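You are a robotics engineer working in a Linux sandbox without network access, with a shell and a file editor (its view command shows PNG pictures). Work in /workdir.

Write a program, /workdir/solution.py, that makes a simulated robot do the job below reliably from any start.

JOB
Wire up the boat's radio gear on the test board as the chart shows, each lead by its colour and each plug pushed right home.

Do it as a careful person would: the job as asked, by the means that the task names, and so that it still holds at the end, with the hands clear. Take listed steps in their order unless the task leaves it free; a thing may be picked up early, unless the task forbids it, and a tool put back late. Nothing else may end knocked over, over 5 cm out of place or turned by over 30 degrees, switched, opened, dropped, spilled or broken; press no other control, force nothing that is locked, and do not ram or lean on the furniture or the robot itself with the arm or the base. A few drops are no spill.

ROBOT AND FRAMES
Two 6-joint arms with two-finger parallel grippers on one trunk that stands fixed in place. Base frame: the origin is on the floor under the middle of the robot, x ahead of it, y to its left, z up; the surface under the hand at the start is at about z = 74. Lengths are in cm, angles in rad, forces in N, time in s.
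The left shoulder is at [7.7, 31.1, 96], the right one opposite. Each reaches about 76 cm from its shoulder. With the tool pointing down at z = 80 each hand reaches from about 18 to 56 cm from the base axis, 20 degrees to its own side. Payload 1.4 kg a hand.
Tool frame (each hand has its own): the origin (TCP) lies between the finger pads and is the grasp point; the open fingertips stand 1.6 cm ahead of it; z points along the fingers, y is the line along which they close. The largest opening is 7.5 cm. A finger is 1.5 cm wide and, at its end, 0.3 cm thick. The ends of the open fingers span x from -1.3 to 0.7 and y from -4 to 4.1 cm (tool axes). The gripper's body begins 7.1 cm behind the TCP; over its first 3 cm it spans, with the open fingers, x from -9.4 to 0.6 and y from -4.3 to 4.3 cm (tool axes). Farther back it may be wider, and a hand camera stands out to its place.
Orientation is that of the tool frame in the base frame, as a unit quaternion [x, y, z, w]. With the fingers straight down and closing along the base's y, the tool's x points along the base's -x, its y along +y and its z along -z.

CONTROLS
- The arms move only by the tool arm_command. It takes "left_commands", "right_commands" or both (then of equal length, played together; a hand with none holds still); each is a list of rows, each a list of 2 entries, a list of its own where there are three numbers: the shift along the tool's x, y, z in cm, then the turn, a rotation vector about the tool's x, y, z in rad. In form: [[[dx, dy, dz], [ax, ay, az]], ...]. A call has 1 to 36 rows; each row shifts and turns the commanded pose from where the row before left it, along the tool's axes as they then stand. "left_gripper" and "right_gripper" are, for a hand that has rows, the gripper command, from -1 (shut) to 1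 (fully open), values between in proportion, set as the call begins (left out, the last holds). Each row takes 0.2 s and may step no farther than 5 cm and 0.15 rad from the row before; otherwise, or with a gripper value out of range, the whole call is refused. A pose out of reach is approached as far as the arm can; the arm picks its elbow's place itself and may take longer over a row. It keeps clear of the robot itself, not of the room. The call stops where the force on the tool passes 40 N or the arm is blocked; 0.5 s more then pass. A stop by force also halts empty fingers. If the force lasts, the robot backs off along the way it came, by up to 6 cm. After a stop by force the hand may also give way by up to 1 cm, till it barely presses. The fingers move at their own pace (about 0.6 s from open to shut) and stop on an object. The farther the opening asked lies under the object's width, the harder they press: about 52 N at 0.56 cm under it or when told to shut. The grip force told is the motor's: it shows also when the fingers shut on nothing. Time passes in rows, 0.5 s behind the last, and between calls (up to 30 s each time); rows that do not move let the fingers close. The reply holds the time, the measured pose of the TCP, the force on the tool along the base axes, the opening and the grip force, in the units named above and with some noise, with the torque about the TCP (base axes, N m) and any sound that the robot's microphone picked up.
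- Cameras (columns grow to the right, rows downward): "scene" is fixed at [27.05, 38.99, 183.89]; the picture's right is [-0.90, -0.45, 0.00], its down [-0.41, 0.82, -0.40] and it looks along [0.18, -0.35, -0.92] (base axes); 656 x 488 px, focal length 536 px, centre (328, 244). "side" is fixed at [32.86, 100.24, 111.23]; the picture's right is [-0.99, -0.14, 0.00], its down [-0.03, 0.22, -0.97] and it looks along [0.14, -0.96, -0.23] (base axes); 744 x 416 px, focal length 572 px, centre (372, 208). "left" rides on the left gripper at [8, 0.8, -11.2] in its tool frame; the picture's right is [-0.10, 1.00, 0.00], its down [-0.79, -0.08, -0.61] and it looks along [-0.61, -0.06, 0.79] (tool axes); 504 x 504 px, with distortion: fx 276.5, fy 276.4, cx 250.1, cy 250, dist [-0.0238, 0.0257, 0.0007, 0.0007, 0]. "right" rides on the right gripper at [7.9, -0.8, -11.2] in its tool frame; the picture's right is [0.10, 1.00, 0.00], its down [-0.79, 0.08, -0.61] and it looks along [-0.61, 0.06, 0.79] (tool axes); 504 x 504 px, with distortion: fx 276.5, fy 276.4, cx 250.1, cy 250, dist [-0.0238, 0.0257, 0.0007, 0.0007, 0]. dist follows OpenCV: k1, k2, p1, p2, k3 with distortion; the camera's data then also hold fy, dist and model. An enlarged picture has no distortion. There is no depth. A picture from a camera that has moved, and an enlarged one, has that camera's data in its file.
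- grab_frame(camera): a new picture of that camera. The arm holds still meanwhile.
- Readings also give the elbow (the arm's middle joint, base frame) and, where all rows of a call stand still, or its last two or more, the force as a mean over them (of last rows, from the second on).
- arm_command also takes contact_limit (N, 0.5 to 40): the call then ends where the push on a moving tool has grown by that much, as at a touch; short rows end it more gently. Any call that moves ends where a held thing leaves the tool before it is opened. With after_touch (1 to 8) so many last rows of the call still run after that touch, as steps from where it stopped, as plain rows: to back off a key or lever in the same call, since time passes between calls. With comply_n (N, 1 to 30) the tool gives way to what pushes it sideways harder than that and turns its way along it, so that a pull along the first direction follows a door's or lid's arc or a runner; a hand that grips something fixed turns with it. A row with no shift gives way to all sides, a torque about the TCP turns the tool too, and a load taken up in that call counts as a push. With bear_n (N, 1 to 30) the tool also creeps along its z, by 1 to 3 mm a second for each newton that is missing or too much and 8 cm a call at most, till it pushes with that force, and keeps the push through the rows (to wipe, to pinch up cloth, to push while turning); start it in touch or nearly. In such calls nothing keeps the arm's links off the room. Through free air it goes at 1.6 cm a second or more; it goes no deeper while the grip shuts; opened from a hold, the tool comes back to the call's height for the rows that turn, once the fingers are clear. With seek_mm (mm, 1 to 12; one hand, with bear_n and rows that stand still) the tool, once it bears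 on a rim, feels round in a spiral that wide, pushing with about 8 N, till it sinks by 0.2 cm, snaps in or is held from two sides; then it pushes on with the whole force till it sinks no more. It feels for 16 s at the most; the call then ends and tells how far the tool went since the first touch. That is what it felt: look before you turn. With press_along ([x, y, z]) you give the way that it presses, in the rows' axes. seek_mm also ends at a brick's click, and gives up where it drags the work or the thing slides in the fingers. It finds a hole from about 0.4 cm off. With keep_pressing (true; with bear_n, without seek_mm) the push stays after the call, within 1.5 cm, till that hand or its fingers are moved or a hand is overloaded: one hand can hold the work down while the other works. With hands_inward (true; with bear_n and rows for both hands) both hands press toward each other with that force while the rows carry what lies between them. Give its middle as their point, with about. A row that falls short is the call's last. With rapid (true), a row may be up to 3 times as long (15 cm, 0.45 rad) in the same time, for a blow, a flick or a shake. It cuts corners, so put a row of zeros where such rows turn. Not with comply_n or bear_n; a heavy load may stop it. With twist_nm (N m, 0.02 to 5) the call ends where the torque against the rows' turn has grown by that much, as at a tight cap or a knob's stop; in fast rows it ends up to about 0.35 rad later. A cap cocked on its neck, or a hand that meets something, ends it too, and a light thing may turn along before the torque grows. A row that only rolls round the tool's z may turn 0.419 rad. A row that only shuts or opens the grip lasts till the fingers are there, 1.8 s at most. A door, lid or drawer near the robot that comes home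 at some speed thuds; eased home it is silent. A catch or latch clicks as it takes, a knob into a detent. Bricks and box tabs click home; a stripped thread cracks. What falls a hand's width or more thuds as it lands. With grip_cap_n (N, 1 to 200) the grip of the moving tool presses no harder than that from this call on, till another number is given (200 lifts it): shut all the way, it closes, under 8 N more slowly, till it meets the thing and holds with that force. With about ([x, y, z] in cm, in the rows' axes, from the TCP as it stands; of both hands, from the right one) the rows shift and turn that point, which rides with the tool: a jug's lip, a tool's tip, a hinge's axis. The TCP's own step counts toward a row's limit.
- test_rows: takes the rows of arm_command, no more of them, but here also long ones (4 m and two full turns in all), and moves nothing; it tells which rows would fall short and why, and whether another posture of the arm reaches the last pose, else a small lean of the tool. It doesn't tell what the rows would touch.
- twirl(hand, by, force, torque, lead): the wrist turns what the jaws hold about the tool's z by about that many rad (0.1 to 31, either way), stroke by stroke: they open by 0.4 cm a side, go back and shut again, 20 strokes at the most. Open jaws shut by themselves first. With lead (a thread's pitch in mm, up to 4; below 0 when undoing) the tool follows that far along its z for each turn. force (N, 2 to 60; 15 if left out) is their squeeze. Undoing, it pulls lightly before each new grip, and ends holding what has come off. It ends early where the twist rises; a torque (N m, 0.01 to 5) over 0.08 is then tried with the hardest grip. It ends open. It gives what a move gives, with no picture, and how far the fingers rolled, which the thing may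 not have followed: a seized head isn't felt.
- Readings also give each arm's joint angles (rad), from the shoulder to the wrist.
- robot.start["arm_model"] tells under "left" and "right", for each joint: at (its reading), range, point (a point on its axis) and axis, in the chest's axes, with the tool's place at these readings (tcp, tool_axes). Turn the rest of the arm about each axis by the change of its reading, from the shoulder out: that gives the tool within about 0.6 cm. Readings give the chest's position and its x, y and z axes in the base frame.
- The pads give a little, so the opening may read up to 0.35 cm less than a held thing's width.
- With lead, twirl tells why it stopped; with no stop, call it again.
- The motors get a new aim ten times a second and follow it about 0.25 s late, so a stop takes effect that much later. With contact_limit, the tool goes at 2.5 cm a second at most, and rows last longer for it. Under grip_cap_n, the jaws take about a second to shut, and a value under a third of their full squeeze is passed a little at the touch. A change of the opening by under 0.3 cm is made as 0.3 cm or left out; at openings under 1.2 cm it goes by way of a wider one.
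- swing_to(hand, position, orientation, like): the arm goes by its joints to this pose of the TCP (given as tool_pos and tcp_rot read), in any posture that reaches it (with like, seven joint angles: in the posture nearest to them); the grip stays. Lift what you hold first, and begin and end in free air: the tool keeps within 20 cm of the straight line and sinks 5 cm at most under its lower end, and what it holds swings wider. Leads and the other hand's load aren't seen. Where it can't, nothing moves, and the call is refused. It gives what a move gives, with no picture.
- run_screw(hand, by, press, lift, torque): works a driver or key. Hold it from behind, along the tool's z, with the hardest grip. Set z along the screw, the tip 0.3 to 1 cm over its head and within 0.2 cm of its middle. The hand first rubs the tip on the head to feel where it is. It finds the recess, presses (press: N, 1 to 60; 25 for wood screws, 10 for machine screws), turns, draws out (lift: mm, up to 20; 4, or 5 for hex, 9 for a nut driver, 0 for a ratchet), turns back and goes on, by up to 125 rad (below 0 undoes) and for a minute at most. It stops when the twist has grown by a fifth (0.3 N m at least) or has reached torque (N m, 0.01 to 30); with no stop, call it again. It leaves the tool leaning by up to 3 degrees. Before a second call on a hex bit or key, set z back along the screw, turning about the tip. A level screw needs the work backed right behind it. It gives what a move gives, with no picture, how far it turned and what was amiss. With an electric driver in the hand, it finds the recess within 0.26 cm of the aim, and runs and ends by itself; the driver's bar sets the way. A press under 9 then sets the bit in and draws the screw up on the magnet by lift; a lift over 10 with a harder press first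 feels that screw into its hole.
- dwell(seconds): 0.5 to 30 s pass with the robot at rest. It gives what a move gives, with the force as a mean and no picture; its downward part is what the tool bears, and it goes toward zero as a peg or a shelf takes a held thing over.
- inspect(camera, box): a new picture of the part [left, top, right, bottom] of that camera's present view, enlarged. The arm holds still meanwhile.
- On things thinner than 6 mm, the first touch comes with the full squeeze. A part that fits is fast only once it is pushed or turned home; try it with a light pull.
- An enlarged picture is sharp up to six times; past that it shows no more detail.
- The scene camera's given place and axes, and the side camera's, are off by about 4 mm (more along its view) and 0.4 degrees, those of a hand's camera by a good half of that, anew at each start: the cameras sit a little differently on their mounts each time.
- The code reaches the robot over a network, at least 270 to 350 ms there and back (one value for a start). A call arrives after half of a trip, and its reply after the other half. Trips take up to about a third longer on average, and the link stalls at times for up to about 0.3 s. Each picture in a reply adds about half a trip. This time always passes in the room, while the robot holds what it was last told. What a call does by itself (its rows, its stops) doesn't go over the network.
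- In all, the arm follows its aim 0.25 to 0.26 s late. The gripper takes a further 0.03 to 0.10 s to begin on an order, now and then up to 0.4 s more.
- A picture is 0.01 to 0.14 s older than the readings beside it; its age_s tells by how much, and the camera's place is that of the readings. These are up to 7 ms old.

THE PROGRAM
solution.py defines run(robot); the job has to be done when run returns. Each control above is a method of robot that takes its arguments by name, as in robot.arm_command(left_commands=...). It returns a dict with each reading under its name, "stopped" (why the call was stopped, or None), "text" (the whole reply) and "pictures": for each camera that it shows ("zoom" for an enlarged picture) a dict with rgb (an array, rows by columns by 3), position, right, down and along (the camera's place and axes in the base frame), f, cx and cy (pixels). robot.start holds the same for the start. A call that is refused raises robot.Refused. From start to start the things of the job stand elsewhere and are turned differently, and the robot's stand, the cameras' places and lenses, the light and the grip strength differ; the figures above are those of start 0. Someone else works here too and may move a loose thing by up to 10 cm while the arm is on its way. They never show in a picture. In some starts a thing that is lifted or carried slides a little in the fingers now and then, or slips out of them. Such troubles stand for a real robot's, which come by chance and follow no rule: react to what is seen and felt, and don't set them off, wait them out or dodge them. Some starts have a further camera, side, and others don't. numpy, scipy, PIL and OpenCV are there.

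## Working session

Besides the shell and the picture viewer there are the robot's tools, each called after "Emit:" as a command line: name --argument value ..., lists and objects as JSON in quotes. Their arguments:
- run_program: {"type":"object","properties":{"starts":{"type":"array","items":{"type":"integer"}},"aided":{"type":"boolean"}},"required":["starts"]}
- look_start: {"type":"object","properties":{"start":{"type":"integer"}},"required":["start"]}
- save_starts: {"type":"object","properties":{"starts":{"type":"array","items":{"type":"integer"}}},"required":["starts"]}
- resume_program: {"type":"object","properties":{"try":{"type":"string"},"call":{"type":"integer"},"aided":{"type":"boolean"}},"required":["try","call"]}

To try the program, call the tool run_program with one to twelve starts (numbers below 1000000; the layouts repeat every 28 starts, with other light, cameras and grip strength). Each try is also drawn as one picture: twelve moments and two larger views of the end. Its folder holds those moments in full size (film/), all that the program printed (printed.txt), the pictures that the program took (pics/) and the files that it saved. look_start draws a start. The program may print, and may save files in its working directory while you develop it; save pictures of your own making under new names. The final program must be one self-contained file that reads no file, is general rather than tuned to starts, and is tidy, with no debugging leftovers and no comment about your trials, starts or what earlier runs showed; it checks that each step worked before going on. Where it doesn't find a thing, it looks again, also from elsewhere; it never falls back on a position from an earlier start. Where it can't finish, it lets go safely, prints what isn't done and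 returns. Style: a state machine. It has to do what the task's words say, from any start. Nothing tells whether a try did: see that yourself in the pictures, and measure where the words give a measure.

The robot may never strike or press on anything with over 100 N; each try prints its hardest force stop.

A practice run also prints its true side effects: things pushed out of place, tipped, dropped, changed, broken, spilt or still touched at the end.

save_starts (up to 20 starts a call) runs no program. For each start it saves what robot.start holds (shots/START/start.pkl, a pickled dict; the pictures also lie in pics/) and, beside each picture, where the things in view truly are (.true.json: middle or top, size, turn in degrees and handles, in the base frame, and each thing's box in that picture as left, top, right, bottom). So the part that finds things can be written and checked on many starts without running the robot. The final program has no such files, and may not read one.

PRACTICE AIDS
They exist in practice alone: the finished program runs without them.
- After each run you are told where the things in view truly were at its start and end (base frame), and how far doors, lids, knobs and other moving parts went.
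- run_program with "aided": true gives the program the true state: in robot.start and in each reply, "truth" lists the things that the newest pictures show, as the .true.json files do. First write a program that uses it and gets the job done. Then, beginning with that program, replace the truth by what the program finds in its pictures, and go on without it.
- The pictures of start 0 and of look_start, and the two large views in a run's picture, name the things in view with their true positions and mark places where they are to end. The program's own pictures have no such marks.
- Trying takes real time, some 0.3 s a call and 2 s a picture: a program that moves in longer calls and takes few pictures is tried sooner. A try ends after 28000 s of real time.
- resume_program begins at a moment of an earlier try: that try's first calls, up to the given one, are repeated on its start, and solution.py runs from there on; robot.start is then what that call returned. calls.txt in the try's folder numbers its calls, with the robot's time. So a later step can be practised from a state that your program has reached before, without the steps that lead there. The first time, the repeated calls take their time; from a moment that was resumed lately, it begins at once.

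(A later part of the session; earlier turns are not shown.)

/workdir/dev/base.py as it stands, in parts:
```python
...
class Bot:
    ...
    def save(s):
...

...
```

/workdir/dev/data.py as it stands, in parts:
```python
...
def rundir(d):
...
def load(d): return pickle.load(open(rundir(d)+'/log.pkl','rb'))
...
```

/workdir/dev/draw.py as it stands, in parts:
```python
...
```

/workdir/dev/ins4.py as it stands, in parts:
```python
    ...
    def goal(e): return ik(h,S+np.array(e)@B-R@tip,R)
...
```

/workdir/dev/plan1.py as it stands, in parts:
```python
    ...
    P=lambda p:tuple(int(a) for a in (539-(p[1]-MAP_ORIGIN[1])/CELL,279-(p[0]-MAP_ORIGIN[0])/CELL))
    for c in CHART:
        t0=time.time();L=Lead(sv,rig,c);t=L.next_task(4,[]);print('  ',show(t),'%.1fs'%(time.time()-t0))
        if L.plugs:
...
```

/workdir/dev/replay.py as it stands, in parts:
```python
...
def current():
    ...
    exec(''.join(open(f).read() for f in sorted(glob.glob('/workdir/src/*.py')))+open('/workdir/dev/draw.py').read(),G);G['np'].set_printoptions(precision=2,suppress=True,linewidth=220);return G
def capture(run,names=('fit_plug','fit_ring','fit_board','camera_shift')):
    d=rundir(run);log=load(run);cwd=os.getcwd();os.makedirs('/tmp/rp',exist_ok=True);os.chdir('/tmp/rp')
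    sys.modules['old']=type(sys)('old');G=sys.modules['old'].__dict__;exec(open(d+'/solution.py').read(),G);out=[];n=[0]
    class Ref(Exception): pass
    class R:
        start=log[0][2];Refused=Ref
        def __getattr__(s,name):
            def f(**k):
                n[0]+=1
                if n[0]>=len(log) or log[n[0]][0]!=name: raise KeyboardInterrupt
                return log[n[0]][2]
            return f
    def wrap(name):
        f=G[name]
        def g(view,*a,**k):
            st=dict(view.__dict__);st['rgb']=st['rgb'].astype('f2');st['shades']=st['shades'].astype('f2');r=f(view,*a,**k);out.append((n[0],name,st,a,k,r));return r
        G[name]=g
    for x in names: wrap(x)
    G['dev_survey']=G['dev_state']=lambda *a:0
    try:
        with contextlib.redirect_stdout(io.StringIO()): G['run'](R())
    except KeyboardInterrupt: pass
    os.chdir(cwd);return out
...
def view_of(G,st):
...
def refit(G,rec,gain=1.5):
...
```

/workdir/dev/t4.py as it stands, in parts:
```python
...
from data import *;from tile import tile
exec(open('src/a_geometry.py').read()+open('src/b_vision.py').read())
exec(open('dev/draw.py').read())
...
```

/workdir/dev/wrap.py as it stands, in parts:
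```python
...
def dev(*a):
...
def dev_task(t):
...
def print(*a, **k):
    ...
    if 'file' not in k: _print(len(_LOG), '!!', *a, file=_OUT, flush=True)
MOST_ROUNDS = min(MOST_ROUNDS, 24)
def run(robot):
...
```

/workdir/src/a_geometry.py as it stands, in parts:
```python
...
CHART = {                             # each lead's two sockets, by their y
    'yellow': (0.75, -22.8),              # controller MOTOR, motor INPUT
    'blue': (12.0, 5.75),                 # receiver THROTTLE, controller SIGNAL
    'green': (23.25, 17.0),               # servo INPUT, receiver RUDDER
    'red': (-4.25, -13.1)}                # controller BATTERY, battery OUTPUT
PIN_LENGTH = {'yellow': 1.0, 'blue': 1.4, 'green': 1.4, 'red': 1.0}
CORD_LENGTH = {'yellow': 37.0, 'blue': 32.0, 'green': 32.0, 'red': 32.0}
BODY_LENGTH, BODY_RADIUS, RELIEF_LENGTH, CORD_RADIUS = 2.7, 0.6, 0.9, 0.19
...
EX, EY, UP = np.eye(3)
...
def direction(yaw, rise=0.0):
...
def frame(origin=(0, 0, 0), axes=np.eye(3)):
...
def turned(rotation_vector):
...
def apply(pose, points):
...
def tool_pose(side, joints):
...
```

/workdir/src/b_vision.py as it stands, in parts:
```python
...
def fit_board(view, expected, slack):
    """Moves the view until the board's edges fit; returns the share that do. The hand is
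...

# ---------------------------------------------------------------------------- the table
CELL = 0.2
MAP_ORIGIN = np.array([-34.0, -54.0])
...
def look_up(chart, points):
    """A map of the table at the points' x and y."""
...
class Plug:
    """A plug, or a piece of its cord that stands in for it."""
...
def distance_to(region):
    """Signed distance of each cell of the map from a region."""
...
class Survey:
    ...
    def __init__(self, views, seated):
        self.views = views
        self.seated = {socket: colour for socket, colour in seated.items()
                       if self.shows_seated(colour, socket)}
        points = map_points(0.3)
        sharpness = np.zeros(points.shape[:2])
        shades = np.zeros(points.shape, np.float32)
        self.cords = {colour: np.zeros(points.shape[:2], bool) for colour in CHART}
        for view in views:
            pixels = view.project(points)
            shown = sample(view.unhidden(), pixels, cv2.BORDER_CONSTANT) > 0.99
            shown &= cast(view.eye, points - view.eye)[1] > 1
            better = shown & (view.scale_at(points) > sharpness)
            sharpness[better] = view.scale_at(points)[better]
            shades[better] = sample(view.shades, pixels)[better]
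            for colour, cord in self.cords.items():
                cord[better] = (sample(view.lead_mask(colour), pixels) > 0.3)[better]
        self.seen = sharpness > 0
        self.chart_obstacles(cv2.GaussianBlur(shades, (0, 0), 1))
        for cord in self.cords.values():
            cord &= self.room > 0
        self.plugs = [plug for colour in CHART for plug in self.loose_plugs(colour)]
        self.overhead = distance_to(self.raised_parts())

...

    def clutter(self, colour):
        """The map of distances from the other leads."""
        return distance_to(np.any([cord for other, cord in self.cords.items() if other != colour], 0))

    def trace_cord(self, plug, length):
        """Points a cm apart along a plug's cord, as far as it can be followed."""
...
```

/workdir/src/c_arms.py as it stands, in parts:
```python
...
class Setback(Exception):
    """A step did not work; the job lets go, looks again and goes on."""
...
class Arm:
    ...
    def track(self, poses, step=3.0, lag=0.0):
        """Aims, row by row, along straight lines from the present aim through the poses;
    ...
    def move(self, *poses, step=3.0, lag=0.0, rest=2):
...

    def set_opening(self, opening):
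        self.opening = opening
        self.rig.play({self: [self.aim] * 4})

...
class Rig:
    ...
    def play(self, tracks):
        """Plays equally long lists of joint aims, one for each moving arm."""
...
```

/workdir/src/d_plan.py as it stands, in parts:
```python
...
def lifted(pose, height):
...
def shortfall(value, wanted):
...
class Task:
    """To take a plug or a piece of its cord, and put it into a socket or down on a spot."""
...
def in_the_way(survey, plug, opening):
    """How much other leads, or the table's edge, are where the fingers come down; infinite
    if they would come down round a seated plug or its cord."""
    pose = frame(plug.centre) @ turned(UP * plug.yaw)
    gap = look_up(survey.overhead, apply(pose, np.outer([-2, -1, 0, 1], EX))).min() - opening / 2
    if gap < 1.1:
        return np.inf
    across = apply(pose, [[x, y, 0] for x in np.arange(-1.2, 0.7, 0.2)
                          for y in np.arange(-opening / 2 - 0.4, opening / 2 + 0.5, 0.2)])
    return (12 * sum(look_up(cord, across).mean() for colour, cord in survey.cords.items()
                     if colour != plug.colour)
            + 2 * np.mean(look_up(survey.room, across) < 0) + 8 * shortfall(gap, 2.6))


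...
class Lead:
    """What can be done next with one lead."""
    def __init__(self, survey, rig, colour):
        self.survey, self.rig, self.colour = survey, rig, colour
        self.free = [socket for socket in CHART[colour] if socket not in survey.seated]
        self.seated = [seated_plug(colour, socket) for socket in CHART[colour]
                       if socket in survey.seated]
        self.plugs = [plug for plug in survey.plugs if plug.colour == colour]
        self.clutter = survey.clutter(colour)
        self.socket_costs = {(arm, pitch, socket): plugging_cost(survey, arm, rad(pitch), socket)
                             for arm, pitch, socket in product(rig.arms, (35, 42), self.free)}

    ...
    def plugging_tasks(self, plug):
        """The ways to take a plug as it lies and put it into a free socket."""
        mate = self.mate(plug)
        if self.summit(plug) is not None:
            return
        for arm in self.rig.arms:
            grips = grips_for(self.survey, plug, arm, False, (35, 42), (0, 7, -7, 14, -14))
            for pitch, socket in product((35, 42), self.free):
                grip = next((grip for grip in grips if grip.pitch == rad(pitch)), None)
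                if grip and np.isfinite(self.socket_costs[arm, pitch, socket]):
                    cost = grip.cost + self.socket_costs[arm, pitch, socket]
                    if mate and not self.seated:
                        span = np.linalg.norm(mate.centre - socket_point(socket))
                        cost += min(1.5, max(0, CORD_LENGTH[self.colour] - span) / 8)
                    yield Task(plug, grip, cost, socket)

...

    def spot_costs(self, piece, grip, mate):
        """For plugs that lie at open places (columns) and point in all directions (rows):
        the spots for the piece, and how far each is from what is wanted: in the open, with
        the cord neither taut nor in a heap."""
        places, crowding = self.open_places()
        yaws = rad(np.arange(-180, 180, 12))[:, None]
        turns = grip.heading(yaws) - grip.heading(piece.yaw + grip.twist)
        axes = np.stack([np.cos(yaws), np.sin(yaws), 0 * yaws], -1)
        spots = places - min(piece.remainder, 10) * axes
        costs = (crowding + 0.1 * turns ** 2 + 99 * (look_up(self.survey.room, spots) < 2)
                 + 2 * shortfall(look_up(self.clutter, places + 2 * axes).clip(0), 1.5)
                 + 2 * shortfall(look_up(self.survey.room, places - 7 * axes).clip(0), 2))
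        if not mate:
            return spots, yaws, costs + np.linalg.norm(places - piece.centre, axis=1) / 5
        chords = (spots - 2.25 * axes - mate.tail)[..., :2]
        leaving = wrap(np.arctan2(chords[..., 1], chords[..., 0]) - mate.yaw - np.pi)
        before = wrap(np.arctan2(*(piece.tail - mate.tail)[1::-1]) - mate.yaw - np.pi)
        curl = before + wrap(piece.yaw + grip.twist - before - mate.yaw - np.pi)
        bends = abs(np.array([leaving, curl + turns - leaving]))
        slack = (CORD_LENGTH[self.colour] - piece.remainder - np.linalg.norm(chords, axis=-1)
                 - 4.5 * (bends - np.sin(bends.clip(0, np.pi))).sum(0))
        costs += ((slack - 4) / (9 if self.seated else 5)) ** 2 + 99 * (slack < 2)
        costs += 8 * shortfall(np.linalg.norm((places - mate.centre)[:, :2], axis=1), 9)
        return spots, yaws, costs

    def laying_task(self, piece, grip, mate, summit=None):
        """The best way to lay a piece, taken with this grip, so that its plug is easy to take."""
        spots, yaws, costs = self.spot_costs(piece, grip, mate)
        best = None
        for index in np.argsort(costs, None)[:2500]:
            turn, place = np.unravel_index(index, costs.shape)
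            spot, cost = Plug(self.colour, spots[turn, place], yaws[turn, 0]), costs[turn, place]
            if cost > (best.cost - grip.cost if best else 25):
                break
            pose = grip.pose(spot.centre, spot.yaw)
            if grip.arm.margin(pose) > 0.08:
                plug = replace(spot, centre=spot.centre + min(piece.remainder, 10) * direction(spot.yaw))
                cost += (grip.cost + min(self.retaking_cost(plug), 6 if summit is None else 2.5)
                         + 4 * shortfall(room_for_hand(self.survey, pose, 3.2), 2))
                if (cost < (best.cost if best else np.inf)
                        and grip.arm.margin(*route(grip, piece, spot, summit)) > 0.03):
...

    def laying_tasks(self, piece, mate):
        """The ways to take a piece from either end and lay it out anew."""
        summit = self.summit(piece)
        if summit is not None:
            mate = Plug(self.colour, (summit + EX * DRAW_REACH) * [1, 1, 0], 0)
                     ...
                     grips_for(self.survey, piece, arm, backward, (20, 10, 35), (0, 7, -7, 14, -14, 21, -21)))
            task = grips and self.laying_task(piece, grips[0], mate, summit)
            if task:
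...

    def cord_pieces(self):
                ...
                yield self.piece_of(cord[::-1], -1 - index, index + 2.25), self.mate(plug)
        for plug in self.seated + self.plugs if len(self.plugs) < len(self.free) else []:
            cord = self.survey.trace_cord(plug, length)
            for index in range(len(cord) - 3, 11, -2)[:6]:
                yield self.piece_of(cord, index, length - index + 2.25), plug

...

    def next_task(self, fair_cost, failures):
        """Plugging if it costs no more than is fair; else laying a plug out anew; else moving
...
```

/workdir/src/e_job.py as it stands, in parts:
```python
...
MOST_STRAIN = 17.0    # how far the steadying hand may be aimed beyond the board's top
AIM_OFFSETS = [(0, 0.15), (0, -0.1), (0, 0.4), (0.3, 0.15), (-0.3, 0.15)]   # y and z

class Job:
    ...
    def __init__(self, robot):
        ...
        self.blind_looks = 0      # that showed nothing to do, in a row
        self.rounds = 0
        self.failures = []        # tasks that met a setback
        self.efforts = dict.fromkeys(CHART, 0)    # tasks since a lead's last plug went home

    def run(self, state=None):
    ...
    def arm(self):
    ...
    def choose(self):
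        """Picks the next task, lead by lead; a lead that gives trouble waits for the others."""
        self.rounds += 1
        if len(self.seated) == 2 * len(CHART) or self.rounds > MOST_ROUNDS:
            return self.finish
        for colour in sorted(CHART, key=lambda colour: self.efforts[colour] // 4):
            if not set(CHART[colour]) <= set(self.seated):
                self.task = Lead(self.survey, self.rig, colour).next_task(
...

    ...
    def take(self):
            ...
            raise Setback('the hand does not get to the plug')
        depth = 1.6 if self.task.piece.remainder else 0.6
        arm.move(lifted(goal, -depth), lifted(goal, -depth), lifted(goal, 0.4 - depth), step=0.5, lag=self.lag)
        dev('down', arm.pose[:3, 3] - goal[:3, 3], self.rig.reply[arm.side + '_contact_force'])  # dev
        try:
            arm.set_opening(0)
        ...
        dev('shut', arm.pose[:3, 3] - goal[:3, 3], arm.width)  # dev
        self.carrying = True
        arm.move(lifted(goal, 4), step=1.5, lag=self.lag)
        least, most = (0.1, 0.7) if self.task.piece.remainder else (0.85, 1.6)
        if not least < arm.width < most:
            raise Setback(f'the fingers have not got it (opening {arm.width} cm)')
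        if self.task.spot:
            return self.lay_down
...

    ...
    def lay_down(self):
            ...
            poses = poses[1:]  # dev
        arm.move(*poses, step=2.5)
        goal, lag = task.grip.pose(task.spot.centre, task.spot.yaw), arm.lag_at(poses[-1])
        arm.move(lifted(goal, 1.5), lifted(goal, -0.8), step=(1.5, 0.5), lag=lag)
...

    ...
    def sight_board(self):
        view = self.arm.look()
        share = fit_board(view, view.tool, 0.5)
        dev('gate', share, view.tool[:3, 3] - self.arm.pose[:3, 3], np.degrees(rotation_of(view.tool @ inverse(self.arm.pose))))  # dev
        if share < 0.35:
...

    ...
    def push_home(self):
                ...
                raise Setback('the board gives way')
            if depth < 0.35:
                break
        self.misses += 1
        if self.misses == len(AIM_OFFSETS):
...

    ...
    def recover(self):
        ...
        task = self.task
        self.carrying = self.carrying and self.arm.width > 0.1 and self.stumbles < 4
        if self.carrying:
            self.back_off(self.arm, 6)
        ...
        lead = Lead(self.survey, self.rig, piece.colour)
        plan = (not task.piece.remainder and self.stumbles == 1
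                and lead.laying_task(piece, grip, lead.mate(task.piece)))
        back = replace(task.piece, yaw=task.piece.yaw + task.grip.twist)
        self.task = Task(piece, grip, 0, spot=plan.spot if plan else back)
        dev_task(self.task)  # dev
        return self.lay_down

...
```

```bash
cd /workdir && cat > dev/slim.py <<'E'
"""slim.py RUN name [regex of dev.txt lines whose call numbers are kept] -> /tmp/slim_RUN_name.pkl"""
import sys,re;sys.path.insert(0,'/workdir/dev')
from replay import *
run,name=sys.argv[1:3]
keep={int(l.split()[0]) for l in open(rundir(run)+'/dev.txt') if re.search(sys.argv[3],l)}
C=capture(run,(name,),keep);pickle.dump(C,open(f'/tmp/slim_{run}_{name}.pkl','wb'));print(run,len(C))
E
python - <<'E'
p='/workdir/dev/replay.py';s=open(p).read()
s=s.replace("'camera_shift')):","'camera_shift'),keep=None):").replace("        def g(view,*a,**k):\n","        def g(view,*a,**k):\n            if keep is not None and n[0] not in keep: return f(view,*a,**k)\n")
open(p,'w').write(s)
E
(for s in 4 3; do python dev/slim.py 028_start$s fit_board ' gate '; done) & (for s in 5; do python dev/slim.py 028_start$s fit_board ' gate '; done); wait
cat > dev/gate1.py <<'E'
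import sys;sys.path.insert(0,'/workdir/dev')
from replay import *
G=current();G['dev']=lambda *a:None;np=G['np'];ims=[];lab=[]
for arg in sys.argv[1:]:
    run,ns=arg.split(':')
    for rec in pickle.load(open(f'/tmp/slim_{run}_fit_board.pkl','rb')):
        if str(rec[0]) in ns.split(','):
            r,im,v=refit(G,rec,1.3);print(run,rec[0],r);ims.append(im[:340]);lab.append(str(rec[0]))
from PIL import Image
ims=[np.array(Image.fromarray(i).resize((756,510),Image.LANCZOS)) for i in ims]
Image.fromarray(np.vstack([np.hstack(ims[i:i+2]) for i in range(0,len(ims),2)])).save('/workdir/v/t.png')
E
grep -h " gate " runs/028_start[345]/dev.txt | cut -c1-70 | sed -E 's/  +/ /g; s/\[ /[/g' | paste - -
```

```text
028_start5 8
028_start4 7
028_start3 7
18 gate 0.53 [0.17 -0.12 -0.05] [0.1 -1.42 0.22]	52 gate 0.63 [-0.41 0.83 0.34] [1.35 2.51 0.28]
85 gate 0.65 [-0.37 0.69 -0.35] [1.41 1.57 0.73]	157 gate 0.57 [-0.18 0.15 -0.54] [0.04 -0.19 0.06]
197 gate 0.57 [0.41 0.22 -0.44] [0.32 0.32 -0.95]	269 gate 0.58 [-0.49 0.5 0.58] [1.49 1.34 -0.49]
303 gate 0.57 [0. 0.13 0.2 ] [0.58 0.29 0.19]	18 gate 0.50 [0.1 -0.12 -0.39] [-1.12 -1.68 -1.2 ]
60 gate 0.62 [-0.39 -0.09 0.13] [-1.04 1.89 -0.17]	92 gate 0.58 [-0.41 -0.47 -0.54] [-0.71 0.85 0.79]
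243 gate 0.61 [0.42 0.47 -1.38] [-0.15 0.09 -0.36]	329 gate 0.47 [-1.21 1.4 -0.85] [-0. -0.64 -3.7 ]
453 gate 0.70 [-0.06 0.63 -1.12] [1.09 0.14 -0.5 ]	566 gate 0.61 [-0.11 -0.12 -1.18] [-0.23 -0.68 -0.52]
19 gate 0.53 [-0.13 0.02 -0.86] [-0.09 -4.57 0.31]	52 gate 0.53 [-0.13 0.6 0.76] [0.38 -0.2 1.04]
85 gate 0.51 [-0.39 0.46 0.23] [0.79 -1.53 1.41]	131 gate 0.58 [-0.46 -0.44 0.46] [0.29 -0.14 1. ]
184 gate 0.54 [0.09 0.33 0.08] [0.02 0.34 0.56]	218 gate 0.57 [-0.23 -0.38 0.36] [-0.24 0.4 -0.29]
272 gate 0.52 [0.12 0.25 0.41] [0.17 0.19 -0.03]	305 gate 0.53 [0.17 0.23 -0.06] [0.65 -1.28 1.27]
```

```bash
cd /workdir && python dev/gate1.py 028_start4:329,18 028_start3:197 028_start5:19
```

```text
028_start4 18 0.4978165938864629
028_start4 329 0.46994535519125685
028_start3 197 0.5637065637065637
028_start5 19 0.5328185328185329
```

View /workdir/v/t.png

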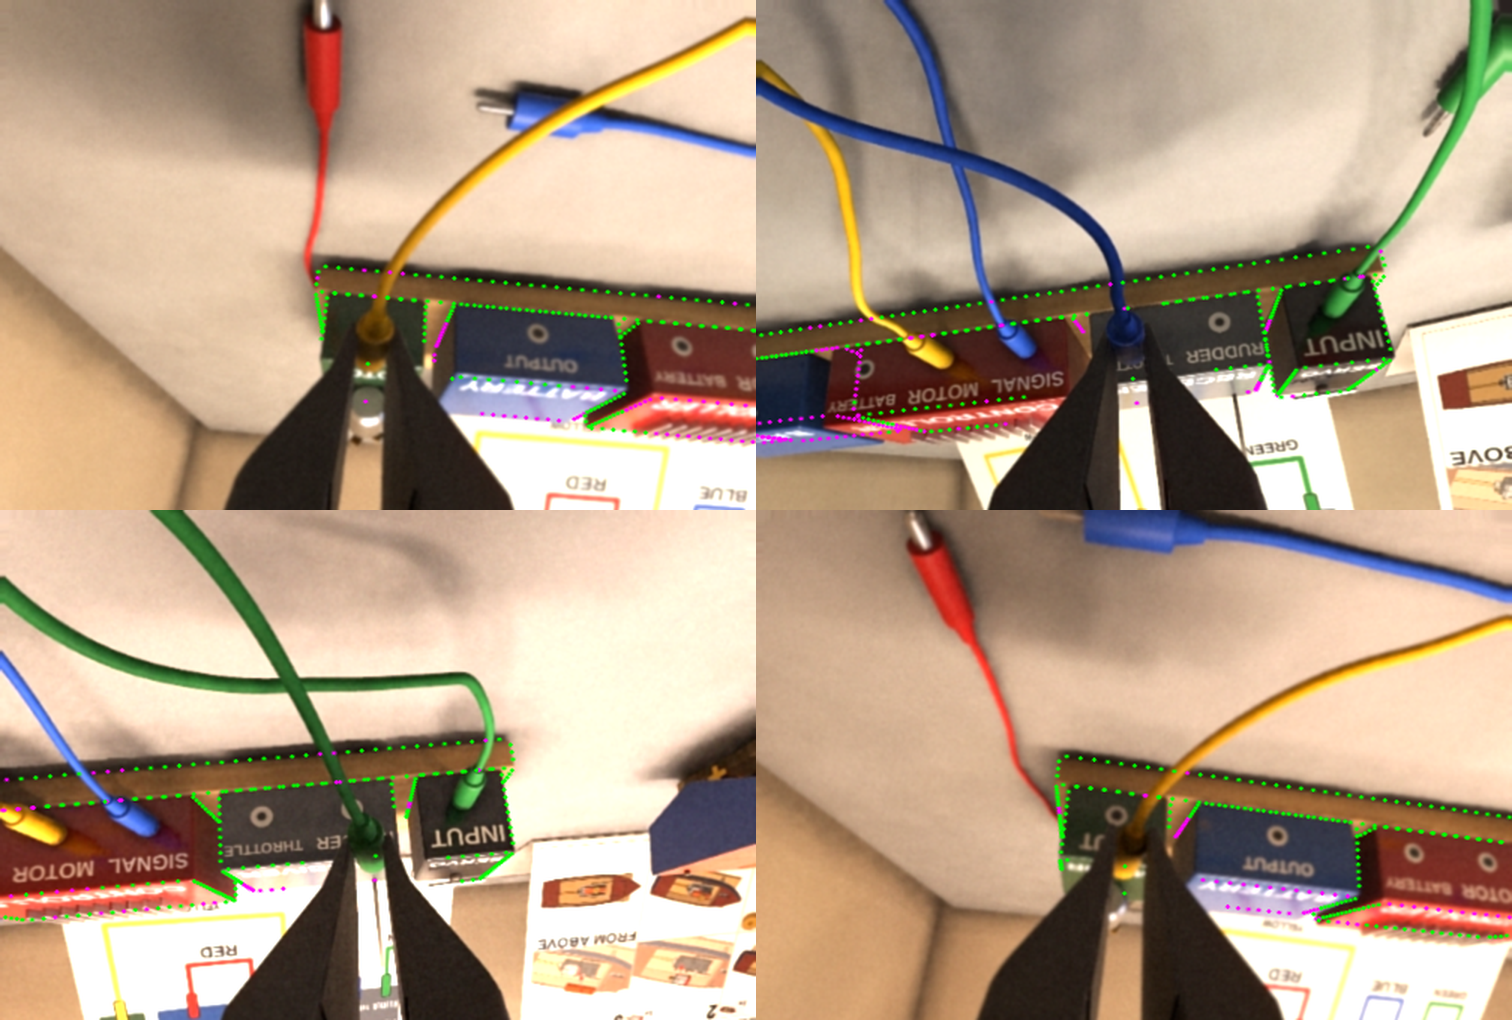

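```bash
cd /workdir && for s in 2 3 4 5; do grep -E " (TASK|hover|down|shut|hold) " runs/028_start$s/dev.txt | awk '/TASK/{c=($NF=="None"); a=($0~/left/)?"L":"R"; n=0} c&&/ hover /{h=$6 $7; sub(/.*hover [^ ]* /,""); h=$0; sub(/\].*/,"",h)} c&&/ down /{d=$0} c&&/ shut /{s=$NF; n=1} c&&n&&/ hold /{print a,h"]",d,s,$0; n=0}' | sed -E 's/  +/ /g; s/\[ /[/g; s/[0-9]+ (down|hold)/\1/g' | cut -c1-125; done
```

```text
R [-0.99 1.29 0.66] down [-0.19 -0.05 -0.53] [-0.5, -0.3, 2.0] 1.06 hold [0.38 0.06 0.11] [0.08 0.37] 0.76 1.06
R [-0.72 1.49 -0.66] down [-0.19 -0.11 -0.52] [0.3, 0.6, 1.2] 1.08 hold [0.6 -0.05 0.23] [-0.22 4.72] 0.67 1.06
R [-1.35 2.12 -1.05] down [0.02 0.2 -0.47] [0.4, 0.1, 1.1] 1.08 hold [0.09 -0.11 0.19] [-0.77 11.44] 0.71 1.08
R [-1. 0.59 -0.8 ] down [-0.09 -0.05 -0.49] [-0.6, 0.0, 4.2] 1.06 hold [0.07 0.06 0.16] [0.18 3.36] 0.69 1.06
R [-0.86 1.8 -0.39] down [-0.16 -0.08 -0.63] [-0.2, -0.4, 1.3] 1.06 hold [0.44 -0.03 0.16] [-0.75 6.1 ] 0.71 1.06
R [-1.94 0.98 -0.25] down [0.04 0.21 0.06] [0.3, -0.5, 1.5] 1.06 hold [-0.32 0.05 -0.02] [1.68 -3.67] 0.77 1.06
L [-0.53 0.31 0.35] down [0.03 0.15 -0.2 ] [0.0, 0.7, 1.8] 1.11 hold [-0.19 -0.09 0.08] [0.28 1.78] 0.72 1.11
L [-0.88 -0.22 0.1 ] down [-0.08 0.28 -0.17] [-1.9, -0.9, 3.4] 1.11 hold [0.16 0.03 0.02] [0.31 -1.14] 0.65 1.11
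L [-0.72 0.14 -0.23] down [0.05 0.14 -0.12] [-0.6, -0.3, 5.9] 1.11 hold [-0.26 0.05 0.05] [0.25 0.82] 0.86 1.11
R [-0.24 -0.99 0.58] down [-0.01 -0.03 -0.29] [0.3, 2.4, 4.3] 1.07 hold [-0.4 -0.11 0. ] [-0.38 5.48] 0.86 1.07
R [0.28 -0.12 -0.26] down [-0.14 -0.08 0.03] [-0.9, -2.4, 8.7] 1.09 hold [-0.29 0. 0.04] [0.07 1.29] 0.79 1.09
R [-0.2 -0.49 0.27] down [-0.04 -0.07 -0.01] [-2.6, -3.2, 5.2] 1.07 hold [0.2 -0.02 0.04] [0.09 1.97] 0.60 1.07
L [-0.11 -0.47 0.28] down [0.33 -0.05 -0.18] [0.8, 0.2, 1.3] 1.09 hold [-0.14 -0.35 0.19] [0.53 -1.11] 0.84 1.09
L [-0.98 -0.5 0.35] down [0.41 -0.26 -0.2 ] [0.8, 0.2, 2.0] 1.10 hold [-0.03 -0.2 0.02] [-4.69 -8.13] 0.37 1.10
R [-0.68 -0.17 -0.75] down [0.16 -0.03 -0.07] [-2.1, 1.2, 5.6] 1.09 hold [-0.49 -0.04 -0.05] [0.36 -0.34] 0.79 1.09
R [-0.06 -0.48 -0.09] down [-0.02 -0.02 -0.09] [-3.5, 1.8, 13.1] 1.10 hold [-0.29 -0.02 0.05] [0.07 3. ] 0.81 1.09
R [-0.02 -0.3 0.27] down [-0.18 -0.01 -0.18] [-1.0, 2.1, 7.0] 1.09 hold [-0.15 -0.04 0.08] [0.36 3.28] 0.76 1.09
R [0.46 1.31 -0.09] down [0.19 0.22 -0.24] [0.0, -2.1, 5.4] 1.09 hold [0.14 0.03 0.17] [-0.04 2.35] 0.71 1.09
R [0.8 1.16 0.18] down [0.01 0.17 -0.06] [-0.1, 0.3, 2.2] 1.09 hold [-0.2 -0.07 0.06] [-0.36 0.35] 0.71 1.09
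L [0.04 -1.71 0.99] down [0.09 -0.17 -0.07] [-0.5, 0.8, 3.4] 1.06 hold [-0.37 -0.2 0.05] [-1.18 -1.83] 0.79 1.06
L [-0.19 -1.41 1.76] down [0.15 -0.26 -0.1 ] [1.4, 0.0, 0.4] 1.06 hold [-0.14 -0.12 0.1 ] [0.43 -2.62] 0.37 1.06
L [0.01 -0.76 1.35] down [-0.16 -0.11 -0.15] [-1.3, 3.0, 7.7] 1.09 hold [0.06 -0.1 0.14] [-0.5 -0.19] 0.71 1.09
L [-0.76 -0.56 1.21] down [0. -0.03 -0.12] [-3.1, 0.2, 7.8] 1.09 hold [-0.17 -0.21 0.12] [-0.06 -1.73] 0.83 1.09
R [-0.77 0.68 -0.28] down [0.13 0.14 -0.11] [1.0, -0.6, 4.9] 1.07 hold [0.1 -0.11 0.03] [-3.28 -2.03] 0.62 1.07
R [0.16 0.33 -0.5 ] down [-0.05 0.08 -0.15] [-0.6, -1.2, 5.5] 1.09 hold [-0.5 0.06 0.01] [0.55 4.84] 0.86 1.09
R [-0.12 0.33 0.1 ] down [0.23 0.25 -0.1 ] [-0.8, -1.2, 4.1] 1.09 hold [-0.6 -0. -0.01] [0.59 4.74] 0.71 1.09
L [-0.43 1.14 -0.17] down [0.17 -0.13 0.08] [0.4, 0.0, 1.3] 1.09 hold [-0.37 0.12 -0.16] [-0.44 -0.38] 0.55 1.09
L [-0.26 -0.17 0.33] down [0.08 0.15 -0.05] [-0.5, -0.3, 3.9] 1.07 hold [-0.33 -0.03 0.04] [0.28 4.98] 0.71 1.07
L [0. 1.36 0.15] down [0.11 0.01 -0.07] [-0.8, 1.1, 4.7] 1.07 hold [-0.08 0.07 -0.01] [0.06 1.12] 0.57 1.07
R [-0.57 -0.95 -0.18] down [-0.01 -0.12 0. ] [-1.0, 1.3, 6.1] 1.09 hold [-0.18 -0.07 0.03] [0.7 -0.14] 0.76 1.09
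R [-0.62 -0.18 0.14] down [-0.15 -0.02 -0.05] [-2.0, -3.2, 12.1] 1.07 hold [-0.14 0.02 0.03] [0.19 1.66] 0.81 1.07
```

```bash
cd /workdir && python dev/layouts.py | cut -c1-200
```

```text
 0 o=[50.9 -3. ] yaw=  7 b:(-3.3,21,82)(-8.2,-15,-98) y:(-9.0,24,77)(-17.9,-16,-103) g:(-10.3,30,168)(25.4,22,-13) r:(-16.9,-27,161)(17.4,-38,-19)  scrap[-7.  45.2]
1 no board
 2 o=[ 48.1 -15.9] yaw=  2 b:(-21.2,14,115)(-10.8,-19,-99) y:(-11.8,21,107)(-18.8,-16,-55) g:(-6.4,33,171)(29.8,28,-9) r:(-13.1,-38,-172)(22.6,-33,8)  scrap[-13.1  42.4]
3 no board
 4 o=[ 47.4 -10.3] yaw=  1 b:(-9.2,19,87)(-11.1,-17,-93) y:(-15.3,15,88)(-16.9,-26,-92) g:(-11.4,30,178)(25.2,29,-2) r:(-12.0,-25,177)(24.0,-27,-3)  scrap[-13.2  41.5]
 5 o=[50.4 -4.6] yaw= -3 b:(-14.7,13,93)(-13.0,-24,-87) y:(-6.6,24,90)(-6.7,-17,-90) g:(-18.7,27,-176)(17.9,30,4) r:(-9.9,-30,-171)(25.7,-24,9)  scrap[-19.   39.7]
 6 o=[ 52.2 -15. ] yaw=  9 b:(-7.0,13,81)(-12.7,-24,-99) y:(-6.6,22,73)(-18.7,-17,-107) g:(-5.6,29,176)(30.8,27,-4) r:(-22.7,-33,-178)  scrap[-7.1 42.6]
7 no board
 8 o=[47. -6.] yaw=-10 b:(-20.9,16,102)(-5.7,-17,-69) y:(-19.4,23,109)(-11.2,-17,-72) g:(-14.0,24,-167)(21.6,32,13) r:(-6.2,-33,-168)(29.2,-26,12)  scrap[-20.6  39.1]
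9 no board
10 o=[48.6 -5.7] yaw= -7 b:(-13.2,9,103)(-5.1,-27,-77) y:(-18.4,13,93)(-16.6,-28,-87) g:(-22.8,30,-180)(13.8,30,0) r:(-15.0,-36,-172)(20.7,-31,8)  scrap[-20.1  39.5] launc[-8.4 55.1]
11 o=[45.8 -5.9] yaw= -3 b:(-9.0,25,96)(-5.2,-12,-84) y:(-17.6,16,90)(-17.2,-25,-90) g:(-18.1,31,-178)(18.5,32,2) r:(-13.3,-35,-168)(22.1,-28,12)  scrap[-14.5  41.2]
12 o=[45.5 -7.4] yaw= -8 b:(-10.1,19,97)(-5.9,-17,-83) y:(-15.8,21,96)(-11.8,-20,-84) g:(-13.3,30,178)(23.3,29,-2) r:(-8.5,-32,-180)(27.6,-32,0)  scrap[-18.   41.3]
13 no board
14 no board
15 o=[48.5  2.4] yaw= -6 b:(-14.0,12,106)(-3.9,-23,-74) y:(-20.4,15,93)(-18.0,-26,-87) g:(-21.8,33,-177)(14.8,35,3) r:(-12.1,-32,179)(24.0,-33,-1)  scrap[-19.5  41.8]
16 o=[48.5 -1.1] yaw= -6 b:(-7.8,19,93)(-5.7,-18,-87) y:(-11.6,17,89)(-12.3,-24,-91) g:(-10.5,26,-173)(25.8,30,7) r:(-8.0,-31,-167)(27.0,-22,14)  scrap[-14.4  40.8]
17 o=[46.9 -3.7] yaw= -4 b:(-5.6,13,88)(-6.6,-23,-92) y:(-14.7,13,90)(-14.5,-29,-90) g:(-14.9,29,175)(21.6,26,-5) r:(-5.9,-30,172)(29.9,-35,-8)  scrap[-16.1  38.6]
18 o=[48.5 -1.3] yaw= -2 b:(-11.9,17,96)(-8.3,-20,-84) y:(-11.4,24,101)(-3.3,-16,-79) g:(-20.2,27,-172)(16.1,33,8) r:(-15.4,-36,-173)(20.4,-31,7)  scrap[-16.5  41.8]
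19 o=[49.4 -4.1] yaw=  0 b:(-6.2,21,89)(-6.7,-16,-91) y:(-14.5,16,87)(-16.7,-25,-93) g:(-6.6,32,179) r:(-6.1,-31,177)  scrap[-10.9  40.1]
20 o=[ 49.9 -14.8] yaw=  7 b:(-3.5,25,83)(-8.0,-11,-97) y:(-13.0,21,95)(-9.7,-20,-85) g:(-10.7,29,178)(25.8,28,-2) r:(-10.9,-35,-177)(25.2,-33,3)  scrap[-6.4 41.9]
21 o=[45.2 -7.1] yaw= -7 b:(-11.3,21,101)(-4.4,-15,-79) y:(-17.7,18,95)(-14.1,-23,-85) g:(-19.5,31,-174)(16.9,35,6) r:(-5.8,-29,-167)(29.4,-21,13)  scrap[-16.9  41.3]
22 no board
23 o=[ 47.9 -15. ] yaw=  4 b:(-3.8,16,84)(-7.9,-20,-96) y:(-8.8,16,82)(-14.8,-25,-98) g:(-9.4,32,174)(27.0,28,-6) r:(-15.2,-30,-178)(21.0,-29,2)  scrap[-6.5 41.6]
24 no board
25 o=[49.4  0.8] yaw= -1 b:(-14.4,6,103)(-6.2,-30,-77) y:(-14.9,26,90)(-14.9,-15,-90) g:(-6.6,24,-179)(30.0,25,1) r:(-15.7,-33,173)(20.2,-38,-7)  scrap[-16.6  39.9]
26 o=[ 46.  -11.5] yaw= -1 b:(-4.4,16,89)(-5.2,-21,-91) y:(-12.8,23,83)(-17.7,-18,-97) g:(-4.1,35,174) r:(-16.0,-31,173)(19.9,-36,-7)  scrap[-13.2  42.3]
27 o=[48.8 -5. ] yaw= -6 b:(-14.5,10,109)(-3.9,-26,-73) y:(-12.5,20,88)(-13.6,-21,-92) g:(-19.7,25,-171)(16.4,30,9) r:(-14.7,-30,-178)(21.5,-28,2)  scrap[-19.5  39.2]
```

```bash
cd /workdir && python - <<'E'
def sub(p,*pairs):
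    s=open(p).read()
    for a,b in pairs:
        assert s.count(a)==1,(p,a,s.count(a))
        s=s.replace(a,b)
    open(p,'w').write(s)
sub('src/a_geometry.py',("""    'yellow': (0.75, -22.8),              # controller MOTOR, motor INPUT
    'blue': (12.0, 5.75),                 # receiver THROTTLE, controller SIGNAL
    'green': (23.25, 17.0),               # servo INPUT, receiver RUDDER
    'red': (-4.25, -13.1)}  ""","""    'blue': (12.0, 5.8),                  # receiver THROTTLE, controller SIGNAL
    'yellow': (0.8, -22.65),              # controller MOTOR, motor INPUT
    'green': (23.2, 17.0),                # servo INPUT, receiver RUDDER
    'red': (-4.2, -13.05)}  """))
sub('src/b_vision.py',("""# ---------------------------------------------------------------------------- the table
""",'''def refit_board(view, slack):
    """The best of fit_board from several starts round where the hand is thought to be."""
    expected, fits = view.tool, []
    for x, y, yaw in np.vstack([np.zeros(3), np.diag([1, 1.2, 0.06]), -np.diag([1, 1.2, 0.06])]):
        view.tool = (frame(expected[:3, 3] + [x, y, 0]) @ turned(UP * yaw)
                     @ frame(-expected[:3, 3]) @ expected)
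        fits.append((fit_board(view, expected, slack), view.tool))
    dev('refit', np.array([share for share, _ in fits]))  # dev
    share, view.tool = max(fits, key=lambda fit: fit[0])
    return share


# ---------------------------------------------------------------------------- the table
'''))
sub('src/c_arms.py',("""    def set_opening(self""",'''    def tow(self, *poses):
        """Moves in short legs, and no farther once something holds the hand back."""
        aims = self.track(poses, 2.2)
        for first in range(0, len(aims), 3):
            self.rig.play({self: aims[first:first + 3]})
            lag = np.linalg.norm((tool_pose(self.side, self.aim) - self.reading)[:3, 3])
            dev('tow', lag)  # dev
            if lag > 3.5:
                self.aim = self.joints
                raise Setback('the lead is caught')

    def set_opening(self'''))
sub('src/d_plan.py',
("""    if they would come down round a seated plug or its cord.\"\"\"
    pose = frame(plug.centre) @ turned(UP * plug.yaw)
    gap = look_up(survey.overhead, apply(pose, np.outer([-2, -1, 0, 1], EX))).min() - opening / 2
    if gap < 1.1:
        return np.inf
    across = apply(pose, [[x, y, 0] for x in np.arange(-1.2, 0.7, 0.2)
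                          for y in np.arange(-opening / 2 - 0.4, opening / 2 + 0.5, 0.2)])
    return (12 * sum(look_up(cord, across).mean() for colour, cord in survey.cords.items()
                     if colour != plug.colour)
            + 2 * np.mean(look_up(survey.room, across) < 0) + 8 * shortfall(gap, 2.6))
""","""    if they would come down round a seated plug or its cord, or pinch two cords.\"\"\"
    pose = frame(plug.centre) @ turned(UP * plug.yaw)
    gap = look_up(survey.overhead, apply(pose, np.outer([-2, -1, 0, 1], EX))).min() - opening / 2
    across = apply(pose, [[x, y, 0] for x in np.arange(-1.2, 0.7, 0.2)
                          for y in np.arange(-opening / 2 - 0.4, opening / 2 + 0.5, 0.2)])
    others = look_up(survey.clutter[plug.colour], across)
    if gap < 1.1 or (plug.remainder and others.min() < 0.6):
        return np.inf
    return (12 * np.mean(others < 0) + 2 * np.mean(look_up(survey.room, across) < 0)
            + 8 * shortfall(gap, 2.6))
"""),
("""        self.clutter = survey.clutter(colour)
""","""        self.clutter = survey.clutter[colour]
"""),
("""                        cost += min(1.5, max(0, CORD_LENGTH[self.colour] - span) / 8)
""","""                        cost += (min(1.5, max(0, CORD_LENGTH[self.colour] - span) / 8)
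                                 + 3 * shortfall(look_up(self.survey.overhead, mate.centre), 12))
"""),
("""    def spot_costs(self, piece, grip, mate):""","""    def covering(self, start, ends):
        \"\"\"How much a straight cord from a start to each end would lie over other leads' plugs.\"\"\"
        chords, costs = ends - start, 0.0
        for plug in self.survey.plugs:
            if plug.colour != self.colour:
                shares = np.clip(chords @ (plug.centre - start) / (chords ** 2).sum(1), 0, 1)
                gaps = np.linalg.norm(start + shares[:, None] * chords - plug.centre, axis=1)
                costs = costs + 4 * shortfall(gaps, 4.5)
        return costs

    def spot_costs(self, piece, grip, mate, leeway):"""),
("""        costs += ((slack - 4) / (9 if self.seated else 5)) ** 2 + 99 * (slack < 2)
""","""        costs += ((slack - 4) / leeway) ** 2 + 99 * (slack < 2) + self.covering(mate.tail, places)
"""),
("""    def laying_task(self, piece, grip, mate, summit=None):""","""    def laying_task(self, piece, grip, mate, summit=None, leeway=9):"""),
("self.spot_costs(piece, grip, mate)","self.spot_costs(piece, grip, mate, leeway)"),
("""    def laying_tasks(self, piece, mate):
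        \"\"\"The ways to take a piece from either end and lay it out anew.\"\"\"
        summit = self.summit(piece)
""","""    def laying_tasks(self, piece, mate, leeway=None):
        \"\"\"The ways to take a piece from either end and lay it out anew.\"\"\"
        summit, leeway = self.summit(piece), leeway or (9 if self.seated else 5)
"""),
("self.laying_task(piece, grips[0], mate, summit)","self.laying_task(piece, grips[0], mate, summit, leeway)"),
("""        for plug in self.seated + self.plugs if len(self.plugs) < len(self.free) else []:
            cord = self.survey.trace_cord(plug, length)
            for index in range(len(cord) - 3, 11, -2)[:6]:
""","""        for plug in self.seated + (self.plugs if len(self.plugs) < len(self.free) else []):
            cord = self.survey.trace_cord(plug, length)
            for index in range(len(cord) - 3, 11, -2):
"""),
("""    def next_task(self""","""    def parting_task(self):
        \"\"\"How to draw the lead to the right until all of it lies before its own sockets;
        None if it does.\"\"\"
        if self.seated or not self.plugs:
            return None
        piece = min(self.plugs, key=lambda plug: plug.centre[1])
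        mate = self.mate(piece) or Plug(
            self.colour, piece.tail - CORD_LENGTH[self.colour] * direction(piece.yaw), piece.yaw + np.pi)
        if mate.centre[1] < max(self.free) + 2.5:
            return None
        drawn = Plug(self.colour, np.array([mate.centre[0], max(self.free) - 5, BODY_RADIUS]), np.pi / 2)
        return min(self.laying_tasks(piece, drawn, 2.5), key=lambda task: task.cost, default=None)

    def next_task(self"""))
sub('src/b_vision.py',("""    def clutter(self, colour):
        \"\"\"The map of distances from the other leads.\"\"\"
        return distance_to(np.any([cord for other, cord in self.cords.items() if other != colour], 0))

""",""),
("""        self.plugs = [plug for colour in CHART""","""        self.clutter = {colour: distance_to(np.any([self.cords[other] for other in CHART
                                                    if other != colour], 0))
                        for colour in CHART}      # the distance from the other leads
        self.plugs = [plug for colour in CHART"""))
sub('src/e_job.py',
("AIM_OFFSETS = [(0, 0.15), (0, -0.1), (0, 0.4), (0.3, 0.15), (-0.3, 0.15)]","AIM_OFFSETS = [(0, 0.25), (0, 0.5), (0.25, 0.35), (-0.25, 0.35), (0, 0)]"),
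("""        self.rounds = 0
""","""        self.rounds = 0
        self.partings = 0
        self.origin = None        # where what the hand holds was taken from
"""),
("""        for colour in sorted(CHART, key=lambda colour: self.efforts[colour] // 4):
""","""        if self.partings < 3:
            self.task = Lead(self.survey, self.rig, 'yellow').parting_task()
            if self.task:
                dev_task(self.task)  # dev
                self.partings += 1
                return self.take
        for colour in sorted(CHART, key=lambda colour: self.efforts[colour] // 4):
"""),
("""        \"\"\"Picks the next task, lead by lead; a lead that gives trouble waits for the others.\"\"\"
""","""        \"\"\"Picks the next task, lead by lead; a lead that gives trouble waits for the others.
        The long yellow lead is drawn aside first, so that it and the blue one do not get
        under each other's loops.\"\"\"
"""),
("""        depth = 1.6 if self.task.piece.remainder else 0.6
        arm.move(lifted(goal, -depth), lifted(goal, -depth), lifted(goal, 0.4 - depth), step=0.5, lag=self.lag)
        dev('down', arm.pose[:3, 3] - goal[:3, 3], self.rig.reply[arm.side + '_contact_force'])  # dev
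""","""        for depth in (0.7, 1.3, 1.9)[bool(self.task.piece.remainder):]:
            arm.move(*[lifted(goal, height - depth) for height in (0, 0, 0.4)], step=0.5, lag=self.lag)
            dev('down', arm.pose[:3, 3] - goal[:3, 3], self.rig.reply[arm.side + '_contact_force'])  # dev
            if (arm.pose - goal)[2, 3] > 0.35 - depth:
                break
"""),
("""        self.carrying = True
        arm.move(lifted(goal, 4), step=1.5, lag=self.lag)
        least, most = (0.1, 0.7) if self.task.piece.remainder else (0.85, 1.6)
        if not least < arm.width < most:
            raise Setback(f'the fingers have not got it (opening {arm.width} cm)')
""","""        least, most = (0.05, 0.45) if self.task.piece.remainder else (0.85, 1.3)
        if arm.width < most:
            self.carrying = True
            self.origin = replace(self.task.piece, yaw=self.task.piece.yaw + grip.twist)
            arm.move(lifted(goal, 4), step=1.5, lag=self.lag)
        if not least < arm.width < most:
            raise Setback(f'the fingers have not got it alone (opening {arm.width} cm)')
"""),
("""        arm.move(*poses, step=2.5)
        goal, lag""","""        arm.tow(*poses)
        goal, lag"""),
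("""        share = fit_board(view, view.tool, 0.5)
        dev('gate'""","""        share = refit_board(view, 0.5)
        dev('gate'"""),
("""            if depth < 0.35:
                break
""","""            if depth < -0.5:
                sight = self.socket - apply(arm.pose, arm.camera_mount[:3, 3])
                self.socket = self.socket + sight * (depth + 0.2) / sight[0]
            if depth < 0.35:
                break
"""),
("""        self.carrying = self.carrying and self.arm.width > 0.1 and self.stumbles < 4
""","""        self.carrying = self.carrying and self.arm.width > 0.05 and self.stumbles < 4
"""),
("""        plan = (not task.piece.remainder and self.stumbles == 1
                and lead.laying_task(piece, grip, lead.mate(task.piece)))
        back = replace(task.piece, yaw=task.piece.yaw + task.grip.twist)
        self.task = Task(piece, grip, 0, spot=plan.spot if plan else back)
""","""        plan = not task.spot and lead.laying_task(piece, grip, lead.mate(task.piece))
        spot = plan.spot if plan else piece if task.spot is self.origin else self.origin
        self.task = Task(piece, grip, 0, spot=spot)
"""))
E
sed -i 's/MOST_ROUNDS = min(MOST_ROUNDS, 24)/MOST_ROUNDS = min(MOST_ROUNDS, 20)/' dev/wrap.py
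sed -i "s/    for c in CHART:/    for c in ('yellow','blue'):/; s/t=L.next_task(4,\[\])/t=L.parting_task() if c=='yellow' else L.next_task(4,[])/" dev/plan1.py; python dev/plan1.py 2>&1 | cut -c1-130 | grep -v np.float; python dev/gate1.py 028_start4:329,18 >/dev/null; cat > /tmp/g.py <<'E'
import sys;sys.path.insert(0,'/workdir/dev')
from replay import *
G=current();np=G['np'];G['dev']=lambda *a:print('   ',a[1],end=' ')
for run in('028_start4','028_start3'):
  for rec in pickle.load(open(f'/tmp/slim_{run}_fit_board.pkl','rb')):
    v=view_of(G,rec[2]);t0=v.tool;G['fit_board'](v,t0,.5);t1=v.tool;v.tool=t0;s=G['refit_board'](v,.5);print(rec[0],(v.tool-t1)[:3,3])
E
python /tmp/g.py; python dev/plan1.py >/dev/null
```

```text
   yellow [-12.2 -15.2] -90 right [20.  0.  0.] back=1 op 3.2 cost 1.6 sock None spot [-17.2   3.4] -96 summit None 0.4s
   blue [-5.2 27.8] 78 left [ 35.   0. -12.] back=0 op 3.2 cost 1.9 sock 12.0 0.3s
   yellow [-14.  -25.8] -78 right [20.  0.  0.] back=0 op 3.2 cost 0.0 sock None spot [ -6.  -38.6] -84 summit None 0.4s
   blue [-11.4  16.4] 96 right [35.  0.  0.] back=0 op 3.2 cost 1.1 sock 5.8 0.3s
   yellow [-18.8 -15.8] -54 right [20.  0.  0.] back=0 op 3.2 cost 0.1 sock None spot [-8.8  4.8] -48 summit None 0.5s
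   blue [-21.  14.] 114 right [35.  0.  0.] back=0 op 3.2 cost 0.8 sock 5.8 0.3s
   yellow [-11.4 -16.6] -72 right [20.  0.  0.] back=1 op 3.2 cost 0.1 sock None spot [-10.2 -40. ] -96 summit None 0.5s
   blue [-21.6  15. ] 102 right [35.  0.  0.] back=0 op 3.2 cost 1.5 sock 5.8 0.3s
   yellow [ -8.8 -14.4] -96 right [20.  0.  0.] back=1 op 3.2 cost 0.1 sock None spot [-14.4   0.6] -48 summit None 0.4s
   blue [-4.6 17.4] 72 right [35.  0.  0.] back=0 op 3.2 cost 1.0 sock 5.8 0.3s
   yellow [ -9.  -30.4] -78 right [20.  0.  0.] back=0 op 3.2 cost 0.1 sock None spot [-6.  10.4] -24 summit None 0.4s
   blue [-11.  17.] 96 right [35.  0.  0.] back=0 op 3.2 cost 1.2 sock 5.8 0.3s
    [0.5  0.5  0.51 0.49 0.5  0.51 0.5 ] 18 [-0.01  0.01 -0.01]
    [0.62 0.62 0.61 0.63 0.62 0.62 0.62] 60 [-0.  0. -0.]
    [0.58 0.57 0.38 0.58 0.57 0.57 0.58] 92 [0. 0. 0.]
    [0.61 0.62 0.62 0.61 0.62 0.62 0.62] 243 [-0.01 -0.01  0.  ]
    [0.47 0.44 0.5  0.49 0.47 0.46 0.46] 329 [ 0.29 -0.16 -0.07]
    [0.7  0.59 0.7  0.71 0.52 0.44 0.47] 453 [ 0.01  0.01 -0.  ]
    [0.61 0.61 0.39 0.52 0.61 0.61 0.61] 566 [-0. -0. -0.]
    [0.53 0.53 0.53 0.53 0.52 0.53 0.52] 18 [ 0.04 -0.06 -0.03]
    [0.62 0.62 0.62 0.62 0.63 0.45 0.48] 52 [-0.  0. -0.]
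    [0.65 0.65 0.65 0.65 0.64 0.49 0.49] 85 [-0. -0.  0.]
    [0.57 0.56 0.56 0.57 0.56 0.56 0.56] 157 [0. 0. 0.]
    [0.56 0.57 0.57 0.57 0.58 0.57 0.58] 197 [-0. -0. -0.]
    [0.58 0.58 0.58 0.58 0.59 0.59 0.58] 269 [-0.  0. -0.]
    [0.57 0.57 0.58 0.58 0.58 0.57 0.58] 303 [ 0.01 -0.    0.01]
```

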